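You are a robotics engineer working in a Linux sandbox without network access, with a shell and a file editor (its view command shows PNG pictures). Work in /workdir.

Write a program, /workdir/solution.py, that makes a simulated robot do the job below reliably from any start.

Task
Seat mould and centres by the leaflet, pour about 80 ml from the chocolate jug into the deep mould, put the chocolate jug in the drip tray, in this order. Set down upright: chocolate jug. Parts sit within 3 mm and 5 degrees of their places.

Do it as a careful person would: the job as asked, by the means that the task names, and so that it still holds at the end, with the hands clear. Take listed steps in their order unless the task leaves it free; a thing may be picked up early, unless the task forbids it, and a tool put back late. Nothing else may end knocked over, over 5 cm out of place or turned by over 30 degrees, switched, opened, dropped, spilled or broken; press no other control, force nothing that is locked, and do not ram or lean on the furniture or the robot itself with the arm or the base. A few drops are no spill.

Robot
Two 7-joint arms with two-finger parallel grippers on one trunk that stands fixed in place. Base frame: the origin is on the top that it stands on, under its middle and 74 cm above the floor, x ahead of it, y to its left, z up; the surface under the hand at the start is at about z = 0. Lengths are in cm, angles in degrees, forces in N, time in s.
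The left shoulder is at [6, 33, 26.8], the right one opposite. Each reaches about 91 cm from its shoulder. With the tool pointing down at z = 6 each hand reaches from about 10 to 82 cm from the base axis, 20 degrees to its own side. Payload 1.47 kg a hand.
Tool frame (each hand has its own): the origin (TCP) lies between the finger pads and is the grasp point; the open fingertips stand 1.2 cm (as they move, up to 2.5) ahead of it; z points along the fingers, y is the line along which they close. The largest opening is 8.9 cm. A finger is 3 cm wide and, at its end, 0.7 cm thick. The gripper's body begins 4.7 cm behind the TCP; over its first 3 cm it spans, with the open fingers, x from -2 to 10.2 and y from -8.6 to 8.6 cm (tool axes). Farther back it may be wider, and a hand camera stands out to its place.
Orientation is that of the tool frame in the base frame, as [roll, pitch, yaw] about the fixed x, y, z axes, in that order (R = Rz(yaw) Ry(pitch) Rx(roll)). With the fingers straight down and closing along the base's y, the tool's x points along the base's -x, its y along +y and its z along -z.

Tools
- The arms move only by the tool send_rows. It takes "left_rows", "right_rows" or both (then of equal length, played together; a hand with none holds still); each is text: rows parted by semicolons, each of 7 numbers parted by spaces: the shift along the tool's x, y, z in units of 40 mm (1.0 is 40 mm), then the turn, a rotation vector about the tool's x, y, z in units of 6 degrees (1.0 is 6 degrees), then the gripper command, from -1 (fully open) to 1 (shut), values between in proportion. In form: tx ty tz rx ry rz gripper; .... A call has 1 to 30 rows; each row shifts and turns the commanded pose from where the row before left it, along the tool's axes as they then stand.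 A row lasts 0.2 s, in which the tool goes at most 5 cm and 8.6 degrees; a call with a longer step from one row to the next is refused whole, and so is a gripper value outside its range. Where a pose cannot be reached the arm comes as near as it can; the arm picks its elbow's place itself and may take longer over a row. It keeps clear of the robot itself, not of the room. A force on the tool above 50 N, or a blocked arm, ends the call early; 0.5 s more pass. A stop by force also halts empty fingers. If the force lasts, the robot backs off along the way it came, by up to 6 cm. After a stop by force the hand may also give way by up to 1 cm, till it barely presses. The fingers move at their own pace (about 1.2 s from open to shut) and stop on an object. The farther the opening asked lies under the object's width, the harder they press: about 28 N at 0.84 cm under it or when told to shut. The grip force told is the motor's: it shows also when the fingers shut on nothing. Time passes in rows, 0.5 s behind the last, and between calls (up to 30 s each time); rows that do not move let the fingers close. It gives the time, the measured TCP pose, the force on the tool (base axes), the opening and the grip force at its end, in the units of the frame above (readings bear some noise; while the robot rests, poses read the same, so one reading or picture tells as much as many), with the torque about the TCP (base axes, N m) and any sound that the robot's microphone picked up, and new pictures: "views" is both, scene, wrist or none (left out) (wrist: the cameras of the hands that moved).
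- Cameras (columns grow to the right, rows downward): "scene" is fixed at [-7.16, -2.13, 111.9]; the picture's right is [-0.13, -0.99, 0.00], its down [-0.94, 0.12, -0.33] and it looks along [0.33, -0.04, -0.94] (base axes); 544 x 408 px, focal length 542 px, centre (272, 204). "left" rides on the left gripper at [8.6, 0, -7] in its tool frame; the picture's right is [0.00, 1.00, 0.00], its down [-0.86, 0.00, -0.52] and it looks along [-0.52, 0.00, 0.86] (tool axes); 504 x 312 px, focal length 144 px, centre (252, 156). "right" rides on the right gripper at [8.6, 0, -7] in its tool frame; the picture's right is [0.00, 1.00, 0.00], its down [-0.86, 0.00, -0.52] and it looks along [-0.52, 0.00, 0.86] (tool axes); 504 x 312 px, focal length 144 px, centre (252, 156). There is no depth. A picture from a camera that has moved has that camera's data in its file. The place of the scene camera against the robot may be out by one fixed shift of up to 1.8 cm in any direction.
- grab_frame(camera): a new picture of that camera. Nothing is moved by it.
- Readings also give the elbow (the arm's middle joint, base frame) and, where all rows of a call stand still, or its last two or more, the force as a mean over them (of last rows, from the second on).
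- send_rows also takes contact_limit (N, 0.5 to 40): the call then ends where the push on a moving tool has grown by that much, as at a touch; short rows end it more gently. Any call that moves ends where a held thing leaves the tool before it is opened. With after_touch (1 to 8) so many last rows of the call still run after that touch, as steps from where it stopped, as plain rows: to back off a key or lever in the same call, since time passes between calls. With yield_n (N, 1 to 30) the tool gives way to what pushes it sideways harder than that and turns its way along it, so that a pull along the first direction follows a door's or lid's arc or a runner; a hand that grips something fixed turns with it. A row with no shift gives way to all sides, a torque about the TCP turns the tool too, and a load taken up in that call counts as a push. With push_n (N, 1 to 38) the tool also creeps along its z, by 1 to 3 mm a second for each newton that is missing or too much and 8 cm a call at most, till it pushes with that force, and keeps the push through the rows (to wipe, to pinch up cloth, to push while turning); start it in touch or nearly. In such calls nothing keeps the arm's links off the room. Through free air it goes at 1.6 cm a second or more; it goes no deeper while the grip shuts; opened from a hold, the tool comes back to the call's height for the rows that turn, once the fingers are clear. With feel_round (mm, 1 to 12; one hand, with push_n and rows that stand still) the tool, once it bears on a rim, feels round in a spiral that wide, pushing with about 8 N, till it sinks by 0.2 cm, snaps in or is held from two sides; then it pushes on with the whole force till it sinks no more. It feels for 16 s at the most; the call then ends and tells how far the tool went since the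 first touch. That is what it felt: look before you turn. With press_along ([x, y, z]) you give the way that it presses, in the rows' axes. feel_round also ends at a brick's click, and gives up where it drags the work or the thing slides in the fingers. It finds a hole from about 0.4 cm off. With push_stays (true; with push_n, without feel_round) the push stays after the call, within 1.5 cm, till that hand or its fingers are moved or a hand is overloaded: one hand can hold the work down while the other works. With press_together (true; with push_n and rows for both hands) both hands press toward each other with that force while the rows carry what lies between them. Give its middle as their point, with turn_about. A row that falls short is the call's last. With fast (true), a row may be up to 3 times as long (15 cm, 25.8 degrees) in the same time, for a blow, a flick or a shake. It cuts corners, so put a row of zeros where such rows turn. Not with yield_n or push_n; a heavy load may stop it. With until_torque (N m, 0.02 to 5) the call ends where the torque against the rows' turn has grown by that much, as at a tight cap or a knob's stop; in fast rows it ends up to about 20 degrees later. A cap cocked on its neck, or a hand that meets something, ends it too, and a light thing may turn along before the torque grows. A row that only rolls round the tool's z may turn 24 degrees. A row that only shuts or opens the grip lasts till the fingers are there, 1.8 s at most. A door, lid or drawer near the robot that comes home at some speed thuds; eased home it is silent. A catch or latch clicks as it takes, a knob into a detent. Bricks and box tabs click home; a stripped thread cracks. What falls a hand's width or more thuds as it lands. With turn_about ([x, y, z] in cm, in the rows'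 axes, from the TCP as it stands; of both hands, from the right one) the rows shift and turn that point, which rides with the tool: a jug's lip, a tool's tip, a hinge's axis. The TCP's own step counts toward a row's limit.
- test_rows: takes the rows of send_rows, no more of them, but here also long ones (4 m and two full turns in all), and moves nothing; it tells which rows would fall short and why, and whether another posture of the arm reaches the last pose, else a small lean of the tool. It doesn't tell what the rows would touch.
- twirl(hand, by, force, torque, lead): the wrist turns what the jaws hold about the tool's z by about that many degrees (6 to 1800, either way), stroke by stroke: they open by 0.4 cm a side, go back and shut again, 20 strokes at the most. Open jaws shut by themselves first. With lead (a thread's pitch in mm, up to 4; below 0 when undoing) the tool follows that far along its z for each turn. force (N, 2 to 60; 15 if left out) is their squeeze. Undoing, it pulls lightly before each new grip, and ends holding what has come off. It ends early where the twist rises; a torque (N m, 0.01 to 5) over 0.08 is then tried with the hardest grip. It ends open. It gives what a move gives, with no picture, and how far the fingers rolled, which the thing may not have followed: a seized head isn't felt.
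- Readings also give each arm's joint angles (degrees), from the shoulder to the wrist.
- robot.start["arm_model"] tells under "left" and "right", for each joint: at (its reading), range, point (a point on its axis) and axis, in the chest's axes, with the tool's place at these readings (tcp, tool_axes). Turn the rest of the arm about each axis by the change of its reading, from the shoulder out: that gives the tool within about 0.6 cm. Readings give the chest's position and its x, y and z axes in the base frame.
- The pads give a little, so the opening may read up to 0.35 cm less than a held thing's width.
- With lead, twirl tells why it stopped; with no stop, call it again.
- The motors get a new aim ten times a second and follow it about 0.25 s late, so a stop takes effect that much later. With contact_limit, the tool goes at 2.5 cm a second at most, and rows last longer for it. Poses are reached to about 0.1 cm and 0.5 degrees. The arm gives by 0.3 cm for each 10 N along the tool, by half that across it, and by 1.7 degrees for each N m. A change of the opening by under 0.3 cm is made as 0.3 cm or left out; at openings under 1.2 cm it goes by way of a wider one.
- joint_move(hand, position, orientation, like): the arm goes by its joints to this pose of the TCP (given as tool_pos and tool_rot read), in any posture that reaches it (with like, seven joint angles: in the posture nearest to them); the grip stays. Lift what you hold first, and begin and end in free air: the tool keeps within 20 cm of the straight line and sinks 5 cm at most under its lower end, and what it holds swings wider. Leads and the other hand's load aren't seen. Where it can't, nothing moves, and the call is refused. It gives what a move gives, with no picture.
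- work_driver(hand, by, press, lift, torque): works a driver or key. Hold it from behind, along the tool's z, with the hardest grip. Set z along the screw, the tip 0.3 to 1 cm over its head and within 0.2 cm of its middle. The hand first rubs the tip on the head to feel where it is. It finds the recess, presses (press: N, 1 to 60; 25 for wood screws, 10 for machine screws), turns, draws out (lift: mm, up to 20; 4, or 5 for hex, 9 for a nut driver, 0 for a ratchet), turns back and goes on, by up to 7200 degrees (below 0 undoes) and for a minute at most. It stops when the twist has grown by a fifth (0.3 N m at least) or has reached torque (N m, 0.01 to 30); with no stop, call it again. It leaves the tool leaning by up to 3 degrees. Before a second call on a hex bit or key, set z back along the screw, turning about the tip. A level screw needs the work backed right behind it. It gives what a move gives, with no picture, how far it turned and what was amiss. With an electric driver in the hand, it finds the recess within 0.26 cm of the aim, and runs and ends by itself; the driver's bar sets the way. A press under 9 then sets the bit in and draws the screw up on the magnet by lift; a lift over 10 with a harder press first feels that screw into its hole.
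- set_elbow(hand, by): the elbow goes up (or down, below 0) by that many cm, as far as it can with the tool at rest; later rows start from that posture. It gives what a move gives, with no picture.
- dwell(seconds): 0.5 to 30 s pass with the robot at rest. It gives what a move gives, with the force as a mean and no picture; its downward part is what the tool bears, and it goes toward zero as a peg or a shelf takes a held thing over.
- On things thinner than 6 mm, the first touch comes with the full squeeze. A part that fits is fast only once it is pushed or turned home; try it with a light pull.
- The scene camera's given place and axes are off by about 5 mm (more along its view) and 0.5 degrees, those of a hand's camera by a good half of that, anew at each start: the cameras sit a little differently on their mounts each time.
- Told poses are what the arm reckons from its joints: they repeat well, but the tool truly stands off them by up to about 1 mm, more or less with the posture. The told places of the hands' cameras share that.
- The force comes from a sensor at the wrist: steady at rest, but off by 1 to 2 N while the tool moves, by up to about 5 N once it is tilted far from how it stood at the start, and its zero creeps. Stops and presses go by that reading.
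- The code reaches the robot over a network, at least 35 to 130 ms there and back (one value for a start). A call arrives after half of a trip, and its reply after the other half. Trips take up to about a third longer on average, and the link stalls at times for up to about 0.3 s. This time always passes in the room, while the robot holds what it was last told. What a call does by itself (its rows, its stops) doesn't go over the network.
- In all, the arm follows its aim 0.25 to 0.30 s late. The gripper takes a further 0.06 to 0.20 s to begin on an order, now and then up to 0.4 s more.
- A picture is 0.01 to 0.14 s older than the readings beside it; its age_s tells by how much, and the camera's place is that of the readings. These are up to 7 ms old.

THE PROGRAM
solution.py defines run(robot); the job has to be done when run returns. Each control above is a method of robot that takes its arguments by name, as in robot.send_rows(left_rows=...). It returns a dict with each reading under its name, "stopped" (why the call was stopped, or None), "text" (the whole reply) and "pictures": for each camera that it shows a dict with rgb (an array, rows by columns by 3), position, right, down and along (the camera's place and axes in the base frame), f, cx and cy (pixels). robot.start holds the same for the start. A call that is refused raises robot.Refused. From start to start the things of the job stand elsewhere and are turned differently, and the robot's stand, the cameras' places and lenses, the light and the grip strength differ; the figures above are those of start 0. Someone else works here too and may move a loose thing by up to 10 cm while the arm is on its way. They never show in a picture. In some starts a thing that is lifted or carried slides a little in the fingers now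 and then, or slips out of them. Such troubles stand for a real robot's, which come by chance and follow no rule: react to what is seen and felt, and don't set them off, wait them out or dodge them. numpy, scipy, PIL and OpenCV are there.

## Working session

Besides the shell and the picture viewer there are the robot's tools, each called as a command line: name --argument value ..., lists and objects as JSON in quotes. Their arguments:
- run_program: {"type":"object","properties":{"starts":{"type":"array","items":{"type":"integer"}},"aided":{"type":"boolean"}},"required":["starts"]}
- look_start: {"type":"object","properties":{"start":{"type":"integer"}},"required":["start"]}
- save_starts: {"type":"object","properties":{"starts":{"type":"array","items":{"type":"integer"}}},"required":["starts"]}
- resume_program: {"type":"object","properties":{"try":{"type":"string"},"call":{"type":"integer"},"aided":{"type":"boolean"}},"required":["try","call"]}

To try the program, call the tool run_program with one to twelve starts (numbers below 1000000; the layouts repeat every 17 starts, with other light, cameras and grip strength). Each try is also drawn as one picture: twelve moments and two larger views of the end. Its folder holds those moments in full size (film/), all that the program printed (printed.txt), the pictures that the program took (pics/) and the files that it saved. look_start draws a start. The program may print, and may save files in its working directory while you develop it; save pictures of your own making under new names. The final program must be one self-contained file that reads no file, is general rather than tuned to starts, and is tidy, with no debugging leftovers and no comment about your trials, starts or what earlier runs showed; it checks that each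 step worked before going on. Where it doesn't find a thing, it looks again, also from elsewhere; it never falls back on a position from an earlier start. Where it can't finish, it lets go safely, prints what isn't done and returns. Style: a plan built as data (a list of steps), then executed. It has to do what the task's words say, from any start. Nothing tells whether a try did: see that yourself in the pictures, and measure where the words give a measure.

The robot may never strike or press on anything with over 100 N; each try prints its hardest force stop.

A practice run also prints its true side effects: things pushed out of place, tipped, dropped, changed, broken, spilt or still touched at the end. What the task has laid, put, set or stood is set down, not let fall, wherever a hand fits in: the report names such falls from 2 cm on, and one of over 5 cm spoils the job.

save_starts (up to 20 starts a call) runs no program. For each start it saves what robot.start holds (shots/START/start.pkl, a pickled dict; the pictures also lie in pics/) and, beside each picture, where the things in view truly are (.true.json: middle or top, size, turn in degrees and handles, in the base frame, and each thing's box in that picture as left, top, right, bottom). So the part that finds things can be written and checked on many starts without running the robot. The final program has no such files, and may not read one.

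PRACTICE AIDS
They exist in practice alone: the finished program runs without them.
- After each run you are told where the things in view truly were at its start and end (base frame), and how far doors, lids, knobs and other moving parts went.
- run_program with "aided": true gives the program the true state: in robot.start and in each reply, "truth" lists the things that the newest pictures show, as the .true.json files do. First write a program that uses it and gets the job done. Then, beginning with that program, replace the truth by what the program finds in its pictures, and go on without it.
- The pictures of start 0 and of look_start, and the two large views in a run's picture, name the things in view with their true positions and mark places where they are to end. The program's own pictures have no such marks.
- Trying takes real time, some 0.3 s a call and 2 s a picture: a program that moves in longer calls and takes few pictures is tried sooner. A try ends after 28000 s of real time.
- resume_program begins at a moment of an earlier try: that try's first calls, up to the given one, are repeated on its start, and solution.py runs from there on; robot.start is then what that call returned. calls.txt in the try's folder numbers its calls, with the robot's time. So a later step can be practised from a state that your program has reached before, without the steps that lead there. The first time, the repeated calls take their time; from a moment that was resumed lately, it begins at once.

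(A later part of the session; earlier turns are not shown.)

View /tmp/m.png

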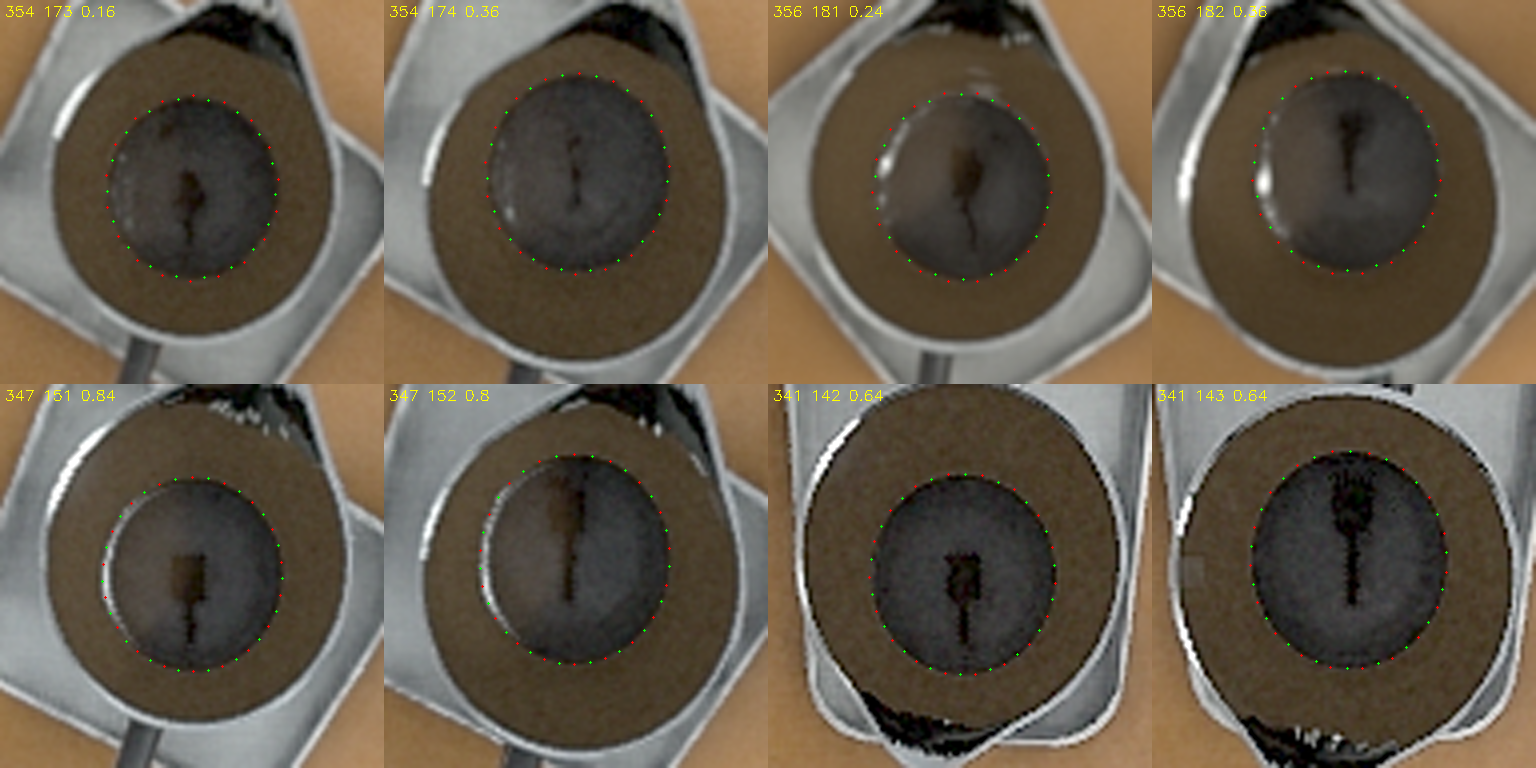

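```bash
cd /workdir && ls && wc -l src/*.py && cat build.sh && cat dev/rep.sh
```

```text
__pycache__
build.sh
dev
pics
py
runs
shots
sol.py
solution.py
src
start0
    27 src/00_head.py
   236 src/10_geometry.py
   127 src/20_things.py
    95 src/30_views.py
   221 src/32_finding.py
   212 src/34_fitting.py
   523 src/40_arms.py
   282 src/50_bench.py
   106 src/55_handling.py
    74 src/60_mould.py
   195 src/62_centres.py
   232 src/64_jug.py
    61 src/90_plan.py
  2391 total
#!/bin/bash
cd /workdir
python3 - "$@" <<'P'
import sys,glob
parts=[open(f).read().strip('\n') for f in sorted(glob.glob('src/*.py'))]
open('sol.py','w').write('\n\n\n'.join(parts)+'\n')
parts+=[open(f).read().strip('\n') for f in sys.argv[1:]]
open('solution.py','w').write('\n\n\n'.join(parts)+'\n')
P
python3 -m py_compile solution.py
#!/bin/bash
# short report of the runs with a number
for r in /workdir/runs/$1_*; do echo == $(basename $r); grep "SETBACK\|TRUTH\|REFUSED\|gauge [0-9N]\|tilt_keeping" $r/log.txt | awk '!($2=="TRUTH" && $1<60)' | cut -c1-150 | uniq -c -f1 | cut -c6- | head -${2:-25}; done
```

run_program --starts '[350,356,343,344,345,346,348]' --aided true

```text
start 350: the program ran to its end; ended at 857 s after 528 calls; force stops 0; side effects: none; picture: runs/045_start350/film.png
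truly, at the start (base frame, cm): steel carrier middle [30.2, 7.7, 0.7], turned -87.0 degrees; deep mould middle [41.5, -31.1, 3.0], turned -92.0 degrees; marshmallow centre middle [21.1, 48.7, 1.0], turned 27.0 degrees; biscuit centre middle [37.5, 52.9, 1.0], turned -112.0 degrees; marzipan centre middle [39.6, 47.3, 1.0], turned 0.0 degrees; biscuit centre middle [35.4, 36.7, 1.8], turned -92.0 degrees; marzipan centre middle [40.6, 36.5, 1.8], turned -92.0 degrees; marshmallow centre middle [16.2, 28.4, 1.0], turned 77.0 degrees; marshmallow centre middle [20.4, 34.6, 1.0], turned 39.0 degrees; marzipan centre middle [43.4, 32.1, 1.8], turned 24.0 degrees; biscuit centre middle [32.4, 31.1, 1.8], turned 38.0 degrees; marzipan centre middle [40.1, 27.6, 1.8], turned -162.0 degrees; biscuit centre middle [32.2, 25.0, 1.8], turned -159.0 degrees; marshmallow centre middle [16.8, 23.8, 1.0], turned 47.0 degrees; chocolate jug middle [23.0, -18.2, 4.3], turned -90.0 degrees; drip tray top [24.9, -35.6, 0.4], turned -87.0 degrees
truly, at the end (base frame, cm): steel carrier middle [30.2, 7.7, 0.7], turned -87.0 degrees; deep mould middle [30.3, 7.8, 1.5], turned -87.0 degrees; marshmallow centre middle [34.2, 1.2, 1.9], turned -69.0 degrees; biscuit centre middle [33.4, 14.9, 1.9], turned -173.0 degrees; marzipan centre middle [33.8, 10.2, 1.9], turned -151.0 degrees; biscuit centre middle [34.0, 5.8, 1.9], turned -138.0 degrees; marzipan centre middle [29.9, 14.7, 1.9], turned -138.0 degrees; marshmallow centre middle [30.5, 5.5, 1.9], turned 161.0 degrees; marshmallow centre middle [30.2, 10.2, 1.9], turned 8.0 degrees; marzipan centre middle [30.6, 0.9, 1.9], turned -22.0 degrees; biscuit centre middle [26.5, 10.0, 1.9], turned 37.0 degrees; marzipan centre middle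 [26.8, 5.3, 1.9], turned 153.0 degrees; biscuit centre middle [27.0, 0.7, 1.9], turned -175.0 degrees; marshmallow centre middle [26.3, 14.5, 1.9], turned 99.0 degrees; chocolate jug middle [24.7, -35.0, 4.7], turned 105.0 degrees; drip tray top [24.9, -35.6, 0.4], turned -87.0 degrees
About 93 of 94 ml are poured.
All done.
real 2262 cpu 86 pics 147

start 356: the program ran to its end; ended at 848 s after 511 calls; force stops 0; side effects: none; picture: runs/045_start356/film.png
truly, at the start (base frame, cm): steel carrier middle [28.1, -4.0, 0.7], turned 4.0 degrees; deep mould middle [41.4, -31.9, 3.0], turned -86.0 degrees; marshmallow centre middle [26.3, 43.4, 1.0], turned -171.0 degrees; biscuit centre middle [30.5, 38.3, 1.8], turned -83.0 degrees; marzipan centre middle [36.8, 44.7, 1.0], turned -168.0 degrees; biscuit centre middle [31.1, 33.1, 1.8], turned -83.0 degrees; marzipan centre middle [44.7, 25.9, 1.0], turned 6.0 degrees; marshmallow centre middle [23.1, 29.4, 1.8], turned -100.0 degrees; marshmallow centre middle [28.5, 24.8, 1.8], turned 109.0 degrees; marzipan centre middle [49.5, 24.8, 1.0], turned -153.0 degrees; biscuit centre middle [31.7, 27.9, 1.8], turned -83.0 degrees; marzipan centre middle [40.5, 8.8, 1.0], turned 99.0 degrees; biscuit centre middle [44.4, 3.1, 1.0], turned -147.0 degrees; marshmallow centre middle [33.4, 10.0, 1.0], turned -96.0 degrees; chocolate jug middle [21.5, -23.4, 4.3], turned 59.0 degrees; drip tray top [23.5, -38.7, 0.4], turned -61.0 degrees
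truly, at the end (base frame, cm): steel carrier middle [28.1, -4.0, 0.7], turned 4.0 degrees; deep mould middle [28.1, -4.0, 1.5], turned 4.0 degrees; marshmallow centre middle [34.7, 0.2, 1.9], turned 7.0 degrees; biscuit centre middle [20.9, -0.9, 1.9], turned -160.0 degrees; marzipan centre middle [25.6, -0.7, 1.9], turned 3.0 degrees; biscuit centre middle [30.1, -0.3, 1.9], turned -98.0 degrees; marzipan centre middle [35.0, -3.5, 1.9], turned -39.0 degrees; marshmallow centre middle [30.3, -3.9, 1.9], turned -130.0 degrees; marshmallow centre middle [25.8, -4.2, 1.9], turned 120.0 degrees; marzipan centre middle [21.3, -4.6, 1.9], turned 146.0 degrees; biscuit centre middle [26.1, -7.9, 1.9], turned -98.0 degrees; marzipan centre middle [30.7, -7.5, 1.9], turned 68.0 degrees; biscuit centre middle [35.3, -7.2, 1.9], turned -163.0 degrees; marshmallow centre middle [21.4, -8.3, 1.9], turned -126.0 degrees; chocolate jug middle [23.6, -38.0, 4.7], turned 74.0 degrees; drip tray top [23.5, -38.7, 0.4], turned -61.0 degrees
seat a marshmallow centre in row 2, place 2: the marshmallow centre is not where it should be between the fingers
seat a marshmallow centre in row 2, place 2: the marshmallow centre is not to be seen where it was
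About 96 of 97 ml are poured.
All done.
real 2250 cpu 95 pics 155

start 343: the program ran to its end; ended at 1082 s after 609 calls; force stops 0; side effects: none; picture: runs/045_start343/film.png
truly, at the start (base frame, cm): steel carrier middle [29.5, -1.2, 0.7], turned 95.0 degrees; deep mould middle [42.9, -31.8, 3.0], turned -84.0 degrees; marshmallow centre middle [22.4, 43.6, 1.0], turned -81.0 degrees; biscuit centre middle [29.3, 48.5, 1.0], turned -31.0 degrees; marzipan centre middle [58.1, 39.6, 1.0], turned 114.0 degrees; biscuit centre middle [26.7, 33.9, 1.8], turned 52.0 degrees; marzipan centre middle [36.0, 27.3, 1.8], turned -127.0 degrees; marshmallow centre middle [19.2, 30.2, 1.0], turned 86.0 degrees; marshmallow centre middle [18.2, 24.3, 1.0], turned 85.0 degrees; marzipan centre middle [36.3, 23.2, 1.8], turned -49.0 degrees; biscuit centre middle [31.1, 22.9, 1.8], turned 176.0 degrees; marzipan centre middle [42.3, 23.9, 1.0], turned -27.0 degrees; biscuit centre middle [28.0, 16.4, 1.8], turned 167.0 degrees; marshmallow centre middle [18.5, 19.2, 1.0], turned 85.0 degrees; chocolate jug middle [22.5, -25.3, 4.3], turned 140.0 degrees; drip tray top [28.4, -43.8, 0.4], turned -91.0 degrees
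truly, at the end (base frame, cm): steel carrier middle [29.5, -1.2, 0.7], turned 95.0 degrees; deep mould middle [29.5, -1.2, 1.5], turned -85.0 degrees; marshmallow centre middle [33.6, -7.6, 1.9], turned -161.0 degrees; biscuit centre middle [32.4, 6.0, 1.9], turned -106.0 degrees; marzipan centre middle [32.8, 1.4, 1.9], turned 55.0 degrees; biscuit centre middle [33.3, -3.2, 1.9], turned 23.0 degrees; marzipan centre middle [28.9, 5.6, 1.9], turned -126.0 degrees; marshmallow centre middle [29.2, 1.2, 1.9], turned 102.0 degrees; marshmallow centre middle [29.7, -3.5, 1.9], turned -150.0 degrees; marzipan centre middle [26.2, -3.8, 1.9], turned -64.0 degrees; biscuit centre middle [25.7, 0.7, 1.9], turned 160.0 degrees; marzipan centre middle [30.0, -7.9, 1.9], turned -72.0 degrees; biscuit centre middle [26.5, -8.3, 1.9], turned 154.0 degrees; marshmallow centre middle [25.2, 5.3, 1.9], turned -76.0 degrees; chocolate jug middle [28.1, -43.1, 4.7], turned 106.0 degrees; drip tray top [28.4, -43.8, 0.4], turned -91.0 degrees
About 82 of 96 ml are poured.
All done.
real 2443 cpu 118 pics 178

start 344: the program ran to its end; ended at 767 s after 458 calls; force stops 0; side effects: none; picture: runs/045_start344/film.png
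truly, at the start (base frame, cm): steel carrier middle [41.8, 2.7, 0.7], turned -107.0 degrees; deep mould middle [45.9, -30.5, 3.0], turned -94.0 degrees; marshmallow centre middle [28.9, 44.8, 1.0], turned 87.0 degrees; biscuit centre middle [44.5, 46.0, 1.8], turned -103.0 degrees; marzipan centre middle [52.4, 43.7, 1.8], turned -108.0 degrees; biscuit centre middle [43.7, 39.4, 1.8], turned -38.0 degrees; marzipan centre middle [48.4, 39.8, 1.8], turned -103.0 degrees; marshmallow centre middle [21.4, 30.6, 1.0], turned 128.0 degrees; marshmallow centre middle [31.2, 37.4, 1.0], turned -96.0 degrees; marzipan centre middle [45.7, 34.0, 1.8], turned -31.0 degrees; biscuit centre middle [42.2, 35.9, 1.8], turned -103.0 degrees; marzipan centre middle [46.0, 29.6, 1.8], turned -103.0 degrees; biscuit centre middle [41.0, 30.8, 1.8], turned -103.0 degrees; marshmallow centre middle [25.5, 7.8, 1.0], turned -126.0 degrees; chocolate jug middle [22.1, -20.4, 4.3], turned 140.0 degrees; drip tray top [28.4, -36.9, 0.4], turned -82.0 degrees
truly, at the end (base frame, cm): steel carrier middle [41.8, 2.7, 0.7], turned -107.0 degrees; deep mould middle [41.8, 2.6, 1.5], turned -107.0 degrees; marshmallow centre middle [43.3, -5.0, 1.9], turned 11.0 degrees; biscuit centre middle [47.2, 8.0, 1.9], turned -148.0 degrees; marzipan centre middle [45.9, 3.7, 1.9], turned -152.0 degrees; biscuit centre middle [44.6, -0.6, 1.9], turned -83.0 degrees; marzipan centre middle [43.8, 9.1, 1.9], turned -148.0 degrees; marzipan centre middle [39.8, -4.0, 1.9], turned -75.0 degrees; biscuit centre middle [39.0, 5.9, 1.9], turned -103.0 degrees; biscuit centre middle [36.4, -2.8, 1.9], turned -148.0 degrees; marshmallow centre middle [40.4, 10.3, 1.9], turned -141.0 degrees; chocolate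 jug middle [27.8, -36.4, 4.7], turned 137.0 degrees; drip tray top [28.4, -36.9, 0.4], turned -82.0 degrees; mould rest middle [45.9, -30.5, 1.0], turned -94.0 degrees; white board middle [42.8, 38.4, 0.4], turned -103.0 degrees; drip tray middle [28.4, -36.9, 0.6], turned -82.0 degrees
seat a biscuit centre in row 1, place 1: the left arm was stopped: stopped in row 1 (left hand): the held thing left the tool; the commanded pose is now the measured one
About 88 of 95 ml are poured.
All done.
real 1928 cpu 73 pics 139

start 345: the program ran to its end; ended at 1034 s after 599 calls; force stops 0; side effects: none; picture: runs/045_start345/film.png
truly, at the start (base frame, cm): steel carrier middle [48.0, -14.9, 0.7], turned -15.0 degrees; deep mould middle [71.7, 12.5, 3.0], turned -1.0 degrees; marshmallow centre middle [11.2, 12.2, 1.0], turned -32.0 degrees; biscuit centre middle [19.0, 12.5, 1.0], turned -99.0 degrees; marzipan centre middle [1.0, 9.1, 1.0], turned 63.0 degrees; biscuit centre middle [16.9, -2.0, 1.8], turned -2.0 degrees; marzipan centre middle [19.6, 3.6, 1.8], turned 24.0 degrees; marshmallow centre middle [16.7, -7.2, 1.8], turned -2.0 degrees; marshmallow centre middle [23.3, -9.6, 1.8], turned -55.0 degrees; marzipan centre middle [31.8, 9.6, 1.0], turned -4.0 degrees; biscuit centre middle [22.1, -2.1, 1.8], turned -2.0 degrees; marzipan centre middle [26.1, 4.6, 1.8], turned 164.0 degrees; biscuit centre middle [26.6, -4.6, 1.8], turned -106.0 degrees; marshmallow centre middle [28.1, -10.7, 1.8], turned 136.0 degrees; chocolate jug middle [67.4, -2.4, 4.3], turned -94.0 degrees; drip tray top [87.8, -7.9, 0.4], turned 17.0 degrees
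truly, at the end (base frame, cm): steel carrier middle [48.0, -14.9, 0.7], turned -15.0 degrees; deep mould middle [48.1, -14.8, 1.5], turned -15.0 degrees; marshmallow centre middle [40.6, -16.5, 1.9], turned -91.0 degrees; biscuit centre middle [53.9, -20.1, 1.9], turned -158.0 degrees; marzipan centre middle [49.4, -18.8, 1.9], turned 32.0 degrees; biscuit centre middle [45.0, -17.7, 1.9], turned 13.0 degrees; marzipan centre middle [54.8, -16.6, 1.9], turned 45.0 degrees; marshmallow centre middle [50.3, -15.4, 1.9], turned 27.0 degrees; marshmallow centre middle [45.8, -14.3, 1.9], turned -39.0 degrees; marzipan centre middle [46.8, -10.7, 1.9], turned -32.0 degrees; biscuit centre middle [51.2, -11.9, 1.9], turned 13.0 degrees; marzipan centre middle [41.3, -13.1, 1.9], turned 164.0 degrees; biscuit centre middle [42.5, -9.5, 1.9], turned -90.0 degrees; marshmallow centre middle [55.6, -13.1, 1.9], turned 152.0 degrees; chocolate jug middle [87.1, -8.2, 4.7], turned -163.0 degrees; drip tray top [87.8, -7.9, 0.4], turned 17.0 degrees
pour 80 ml into the mould: the jug has slid in the hand
pour 80 ml into the mould: the jug has slid in the hand
About 87 of 99 ml are poured.
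All done.
real 2466 cpu 182 pics 192

start 346: the program ran to its end; ended at 1020 s after 647 calls; force stops 0; side effects: none; picture: runs/045_start346/film.png
truly, at the start (base frame, cm): steel carrier middle [25.6, -9.4, 0.7], turned 163.0 degrees; deep mould middle [36.3, -44.3, 3.0], turned -88.0 degrees; marshmallow centre middle [26.8, 25.8, 1.8], turned -58.0 degrees; biscuit centre middle [32.1, 34.5, 1.0], turned 60.0 degrees; marzipan centre middle [25.7, 39.5, 1.0], turned 83.0 degrees; biscuit centre middle [28.6, 21.2, 1.8], turned -89.0 degrees; marzipan centre middle [47.8, 24.0, 1.0], turned 90.0 degrees; marshmallow centre middle [9.3, 10.9, 1.0], turned -101.0 degrees; marshmallow centre middle [23.5, 15.9, 1.8], turned -89.0 degrees; marzipan centre middle [49.1, 18.1, 1.0], turned 99.0 degrees; biscuit centre middle [31.7, 16.1, 1.8], turned 133.0 degrees; marzipan centre middle [37.1, 5.3, 1.0], turned 8.0 degrees; biscuit centre middle [31.6, 8.6, 1.8], turned 119.0 degrees; marshmallow centre middle [18.3, 8.7, 1.0], turned 94.0 degrees; chocolate jug middle [22.0, -28.6, 4.3], turned 154.0 degrees; drip tray top [15.8, -50.5, 0.4], turned -63.0 degrees
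truly, at the end (base frame, cm): steel carrier middle [25.6, -9.4, 0.7], turned 163.0 degrees; deep mould middle [25.7, -9.4, 1.5], turned -16.0 degrees; marshmallow centre middle [33.2, -8.0, 1.9], turned -88.0 degrees; biscuit centre middle [20.0, -4.2, 1.9], turned -14.0 degrees; marzipan centre middle [24.5, -5.4, 1.9], turned 29.0 degrees; biscuit centre middle [28.8, -6.7, 1.9], turned -105.0 degrees; marzipan centre middle [19.0, -7.6, 1.9], turned 30.0 degrees; marshmallow centre middle [23.4, -8.8, 1.9], turned -132.0 degrees; marshmallow centre middle [27.9, -10.1, 1.9], turned -133.0 degrees; marzipan centre middle [32.3, -11.4, 1.9], turned 100.0 degrees; biscuit centre middle [22.5, -12.2, 1.9], turned 103.0 degrees; marzipan centre middle [26.9, -13.4, 1.9], turned -62.0 degrees; biscuit centre middle [31.2, -14.7, 1.9], turned 103.0 degrees; marshmallow centre middle [18.0, -10.9, 1.9], turned -6.0 degrees; chocolate jug middle [15.8, -51.3, 4.7], turned -91.0 degrees; drip tray top [15.8, -50.5, 0.4], turned -63.0 degrees
seat a marzipan centre in row 3, place 3: the right arm was stopped: stopped in row 15 (right hand): the held thing left the tool; the commanded pose is now the measured one
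seat a marzipan centre in row 3, place 3: the marzipan centre is not to be seen where it was
seat a marzipan centre in row 3, place 3: the marzipan centre is not where it should be between the fingers
seat a marzipan centre in row 3, place 3: the marzipan centre is not to be seen where it was
About 79 of 97 ml are poured.
All done.
real 2325 cpu 101 pics 191

start 348: the program ran to its end; ended at 21 s after 17 calls; force stops 0; side effects: none; picture: runs/045_start348/film.png
truly, at the start (base frame, cm): steel carrier middle [50.8, -1.1, 0.7], turned -110.0 degrees; deep mould middle [79.9, 11.4, 3.0], turned -5.0 degrees; marshmallow centre middle [8.8, -3.0, 1.3], turned -146.0 degrees; biscuit centre middle [7.1, 13.6, 1.0], turned 143.0 degrees; marzipan centre middle [13.0, 17.8, 1.0], turned 89.0 degrees; biscuit centre middle [17.1, 4.4, 1.8], turned -28.0 degrees; marzipan centre middle [24.2, 25.0, 1.0], turned 109.0 degrees; marshmallow centre middle [17.5, -12.7, 1.0], turned 77.0 degrees; marshmallow centre middle [23.6, -0.2, 1.8], turned 0.0 degrees; marzipan centre middle [21.4, 17.2, 1.0], turned -101.0 degrees; biscuit centre middle [21.0, 4.7, 1.8], turned -86.0 degrees; marzipan centre middle [28.9, 7.8, 1.8], turned 46.0 degrees; biscuit centre middle [33.8, 9.9, 1.0], turned 33.0 degrees; marshmallow centre middle [29.1, -10.7, 1.0], turned 99.0 degrees; chocolate jug middle [70.6, -6.1, 4.3], turned 108.0 degrees; drip tray top [90.9, -11.1, 0.4], turned 29.0 degrees
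truly, at the end (base frame, cm): steel carrier middle [50.8, -1.1, 0.7], turned -110.0 degrees; deep mould middle [79.9, 11.4, 3.0], turned -5.0 degrees; marshmallow centre middle [8.8, -3.0, 1.3], turned -146.0 degrees; biscuit centre middle [7.1, 13.6, 1.0], turned 143.0 degrees; marzipan centre middle [13.0, 17.8, 1.0], turned 89.0 degrees; biscuit centre middle [17.1, 4.4, 1.8], turned -28.0 degrees; marzipan centre middle [24.2, 25.0, 1.0], turned 109.0 degrees; marshmallow centre middle [17.5, -12.7, 1.0], turned 77.0 degrees; marshmallow centre middle [23.6, -0.2, 1.8], turned 0.0 degrees; marzipan centre middle [21.4, 17.2, 1.0], turned -101.0 degrees; biscuit centre middle [21.0, 4.7, 1.8], turned -86.0 degrees; marzipan centre middle [28.9, 7.8, 1.8], turned 46.0 degrees; biscuit centre middle [33.8, 9.9, 1.0], turned 33.0 degrees; marshmallow centre middle [29.1, -10.7, 1.0], turned 99.0 degrees; chocolate jug middle [70.6, -6.1, 4.3], turned 108.0 degrees; drip tray top [90.9, -11.1, 0.4], turned 29.0 degrees
check the left camera: no hand can look at [51. -1.  0.]
check the left camera: no hand can look at [51. -1.  0.]
check the left camera: no hand can look at [51. -1.  0.]
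check the left camera: no hand can look at [51. -1.  0.]
take the hands clear: the right arm finds no clear way to [ 48. -33.  37.]
take the hands clear: the right arm finds no clear way to [ 48. -33.  37.]
take the hands clear: the right arm finds no clear way to [ 48. -33.  37.]
take the hands clear: the right arm finds no clear way to [ 48. -33.  37.]
Not done: check the left camera; check the right camera; read the leaflet; seat the mould on the carrier; check that all centres are seated; pour 80 ml into the mould; stand the jug in the drip tray; check the amount and top it up if need be; check that the jug is in the drip tray; take the hands clear
real 150 cpu 113 pics 8
```

```bash
cd /workdir && dev/rep.sh 045 12; cat runs/045_start348/log.txt | cut -c1-220 | head -50; cat runs/045_start348/calls.txt | cut -c1-200 | head -30
```

```text
== 045_start343
 1  143.2     TRUTH marshmallow centre [ 63.  -24.1   1.3] 23 -> [ 62.6 -24.3   1. ] 0
 1  257.4     TRUTH marshmallow centre [ 45.  -53.9   1.5] 165 -> [ 44.6 -54.    1. ] 180
 1  358.2     TRUTH marzipan centre [42.3 23.9  1. ] 0 -> [58.1 39.6  1. ] 0
 1  399.6     TRUTH marshmallow centre [ 63.  -21.1   1.5] 156 -> [ 62.6 -21.4   1. ] 180
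 4  622.2     TRUTH marzipan centre [42.3 23.9  1. ] 0 -> [58.1 39.6  1. ] 0
 1  742.1     TRUTH marzipan centre [36.  27.3  1.8] 0 -> [58.1 39.6  1. ] 0
 1  798.4     TRUTH marzipan centre [28.9  5.6  1.9] 0 -> [58.1 39.6  1. ] 0
 1  851.7     TRUTH marzipan centre [28.9  5.6  1.9] 0 -> [32.8  1.4  1.9] 0
 1  851.7     gauge 96.14675926945327
 2  860.1     TRUTH marzipan centre [28.9  5.6  1.9] 0 -> [32.8  1.4  1.9] 0
 1  957.8     tilt_keeping 61.04782361477418
 1  957.8     tilt_keeping 86.57719770338653
== 045_start344
 1  213.9     TRUTH marshmallow centre [45.2 60.1  1.3] 166 -> [44.9 59.9  1. ] 180
 1  310.9 SETBACK the left arm was stopped: stopped in row 1 (left hand): the held thing left the tool; the commanded pose is now the measured one
 1  602.5     gauge 95.17557988289315
 1  659.4     tilt_keeping 61.28749567235744
 1  659.4     tilt_keeping 87.21730026932968
 1  760.7     gauge 6.798255705920939
== 045_start345
 1   99.1     TRUTH marzipan centre [26.1  4.6  1.8] 0 -> [19.6  3.6  1.8] 0
 1  299.0     TRUTH marzipan centre [19.6  3.6  1.8] 0 -> [14.3  4.2  1.8] 0
 1  299.0     TRUTH marzipan centre [14.3  4.2  1.8] 0 -> [13.5  4.3  1.8] 0
 1  300.7     TRUTH marzipan centre [13.5  4.3  1.8] 0 -> [12.6  4.4  1.8] 0
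 1  395.5     TRUTH marzipan centre [1.  9.1 1. ] 0 -> [12.6  4.4  1.8] 0
 1  502.5   REFUSED joint_move was refused: it found no way there; nothing moved left [87.0, -3.0, -3.0, 135.0, -28.0, 67.0, 136.0] [18.5 -0.9 15. ]
 1  676.1     gauge 98.57470773585362
 1  740.4     tilt_keeping 60.449610553415155
 1  740.4     tilt_keeping 85.18545167963389
 1  762.5 SETBACK the jug has slid in the hand
 1  784.2     gauge 99.54588712241376
 1  827.9     tilt_keeping 60.449610553415155
== 045_start346
 1  149.1     TRUTH marshmallow centre [ 63.2 -41.9   1.3] 24 -> [ 62.7 -42.1   1. ] 0
 1  528.8     TRUTH marzipan centre [ 60.1 -38.9   1.5] 156 -> [ 59.6 -39.    1. ] 180
 1  666.0     TRUTH marzipan centre [25.6 39.5  5.2] 0 -> [38.8 19.9  1. ] 0
 1  666.0 SETBACK the right arm was stopped: stopped in row 15 (right hand): the held thing left the tool; the commanded pose is now the measured one
 1  682.0 SETBACK the marzipan centre is not to be seen where it was
 1  706.1     TRUTH marzipan centre [38.8 19.9  1. ] 0 -> [43.4 14.7  1. ] 0
 1  706.1 SETBACK the marzipan centre is not where it should be between the fingers
 1  709.4 SETBACK the marzipan centre is not to be seen where it was
 1  762.0     gauge 97.11793865601342
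 1  910.2     tilt_keeping 60.80826177369737
 1  910.2     tilt_keeping 85.99302290326612
 1 1014.3     gauge 18.45240834464255
== 045_start348
 4   20.8 SETBACK no hand can look at [51. -1.  0.]
 4   20.8 SETBACK the right arm finds no clear way to [ 48. -33.  37.]
== 045_start350
 1  660.7     TRUTH marzipan centre [48.  54.1  1.4] 24 -> [47.5 53.9  1. ] 0
 1  712.6     gauge 94.204400496333
 1  757.0     tilt_keeping 61.52733394215849
 1  757.0     tilt_keeping 87.93219843956362
 1  848.5     gauge 1.456769079840201
== 045_start356
 1  144.2     TRUTH marshmallow centre [23.1 29.4  1.8] 0 -> [25.3 33.9  1.8] 0
 1  144.2 SETBACK the marshmallow centre is not where it should be between the fingers
 1  148.8 SETBACK the marshmallow centre is not to be seen where it was
 1  279.0     TRUTH marshmallow centre [50.9 48.   1.3] 15 -> [50.7 47.8  1. ] 0
 1  617.0     TRUTH marzipan centre [54.1 42.   1.5] 23 -> [53.6 41.8  1. ] 0
 1  679.5     gauge 97.11793865601342
 1  735.2     tilt_keeping 60.80826177369737
 1  735.2     tilt_keeping 85.99302290326612
 1  837.1     gauge 1.4567690798402009
   0.0 STEP find the things on the table (call 0)
   0.0   #1 look 0 survey<carry_out<carry_out
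   0.0   #2 look 1 survey<carry_out<carry_out
   4.2   #3 joint l [47.95 33.01 36.99] h0 p10 q[-9, -20, 8, 116, 3, 73, -2] o8.89 g0.1 F[0.1, -0.3, -0.3]   
   7.9   #4 joint r [ 48.01 -32.98  37.  ] h-0 p10 q[-5, -19, 4, 116, 1, 74, -1] o8.89 g0.1 F[-0.3, -0.3, -0.3]   
   8.8   #5 joint l [47.97 33.01 36.99] h0 p10 q[-2, -19, 2, 116, 0, 73, 0] o8.89 g0.1 F[-0.3, -0.1, 0.1]   
   8.8   #6 look 2 overview<survey<carry_out
  10.5   #7 joint l [46.   11.96 37.05] h-15 p-12 q[20, 6, 7, 84, 2, 101, 12] o8.89 g0.1 F[0.0, 0.2, 0.6]   
  10.5   #8 look 3 overview<survey<carry_out
  12.5   #9 joint l [62.03 14.02 36.96] h-10 p30 q[51, 0, -31, 105, -7, 46, 14] o8.89 g0.1 F[0.3, -0.2, -1.4]   
  12.5   #10 look 4 overview<survey<carry_out
  14.5   #11 joint l [48.   33.07 37.04] h0 p10 q[7, -20, -6, 116, -2, 73, 2] o8.89 g0.1 F[0.3, 0.0, 0.1]   
  15.5   #12 joint r [ 48.   -32.97  37.  ] h-0 p10 q[-2, -19, 2, 116, 0, 74, 0] o8.89 g0.1 F[-0.3, -0.1, -0.1]   
  15.5   #13 look 5 overview<survey<carry_out
  17.9   #14 joint r [ 45.97 -12.13  37.08] h15 p-12 q[20, 6, 7, 84, 2, 101, 12] o8.89 g0.1 F[0.4, 0.1, 0.5]   
  17.9   #15 look 6 overview<survey<carry_out
  20.8   #16 joint r [ 61.97 -13.94  37.  ] h10 p30 q[63, 0, -43, 105, -7, 46, 14] o8.89 g0.1 F[-0.6, -0.5, -0.8]   
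  20.8   #17 look 7 overview<survey<carry_out
  20.8 STEP check the left camera (call 17)
  20.8 SETBACK no hand can look at [51. -1.  0.]
  20.8 SETBACK no hand can look at [51. -1.  0.]
  20.8 SETBACK no hand can look at [51. -1.  0.]
  20.8 SETBACK no hand can look at [51. -1.  0.]
  20.8 STEP take the hands clear (call 17)
  20.8 SETBACK the right arm finds no clear way to [ 48. -33.  37.]
  20.8 SETBACK the right arm finds no clear way to [ 48. -33.  37.]
  20.8 SETBACK the right arm finds no clear way to [ 48. -33.  37.]
  20.8 SETBACK the right arm finds no clear way to [ 48. -33.  37.]
1 0.1 s grab_frame
2 0.2 s grab_frame
3 4.2 s joint_move
4 7.9 s joint_move
5 8.8 s joint_move
6 8.9 s grab_frame
7 10.5 s joint_move
8 10.6 s grab_frame
9 12.5 s joint_move
10 12.6 s grab_frame
11 14.5 s joint_move
12 15.5 s joint_move
13 15.6 s grab_frame
14 17.9 s joint_move
15 18.0 s grab_frame
16 20.8 s joint_move
17 20.9 s grab_frame
```

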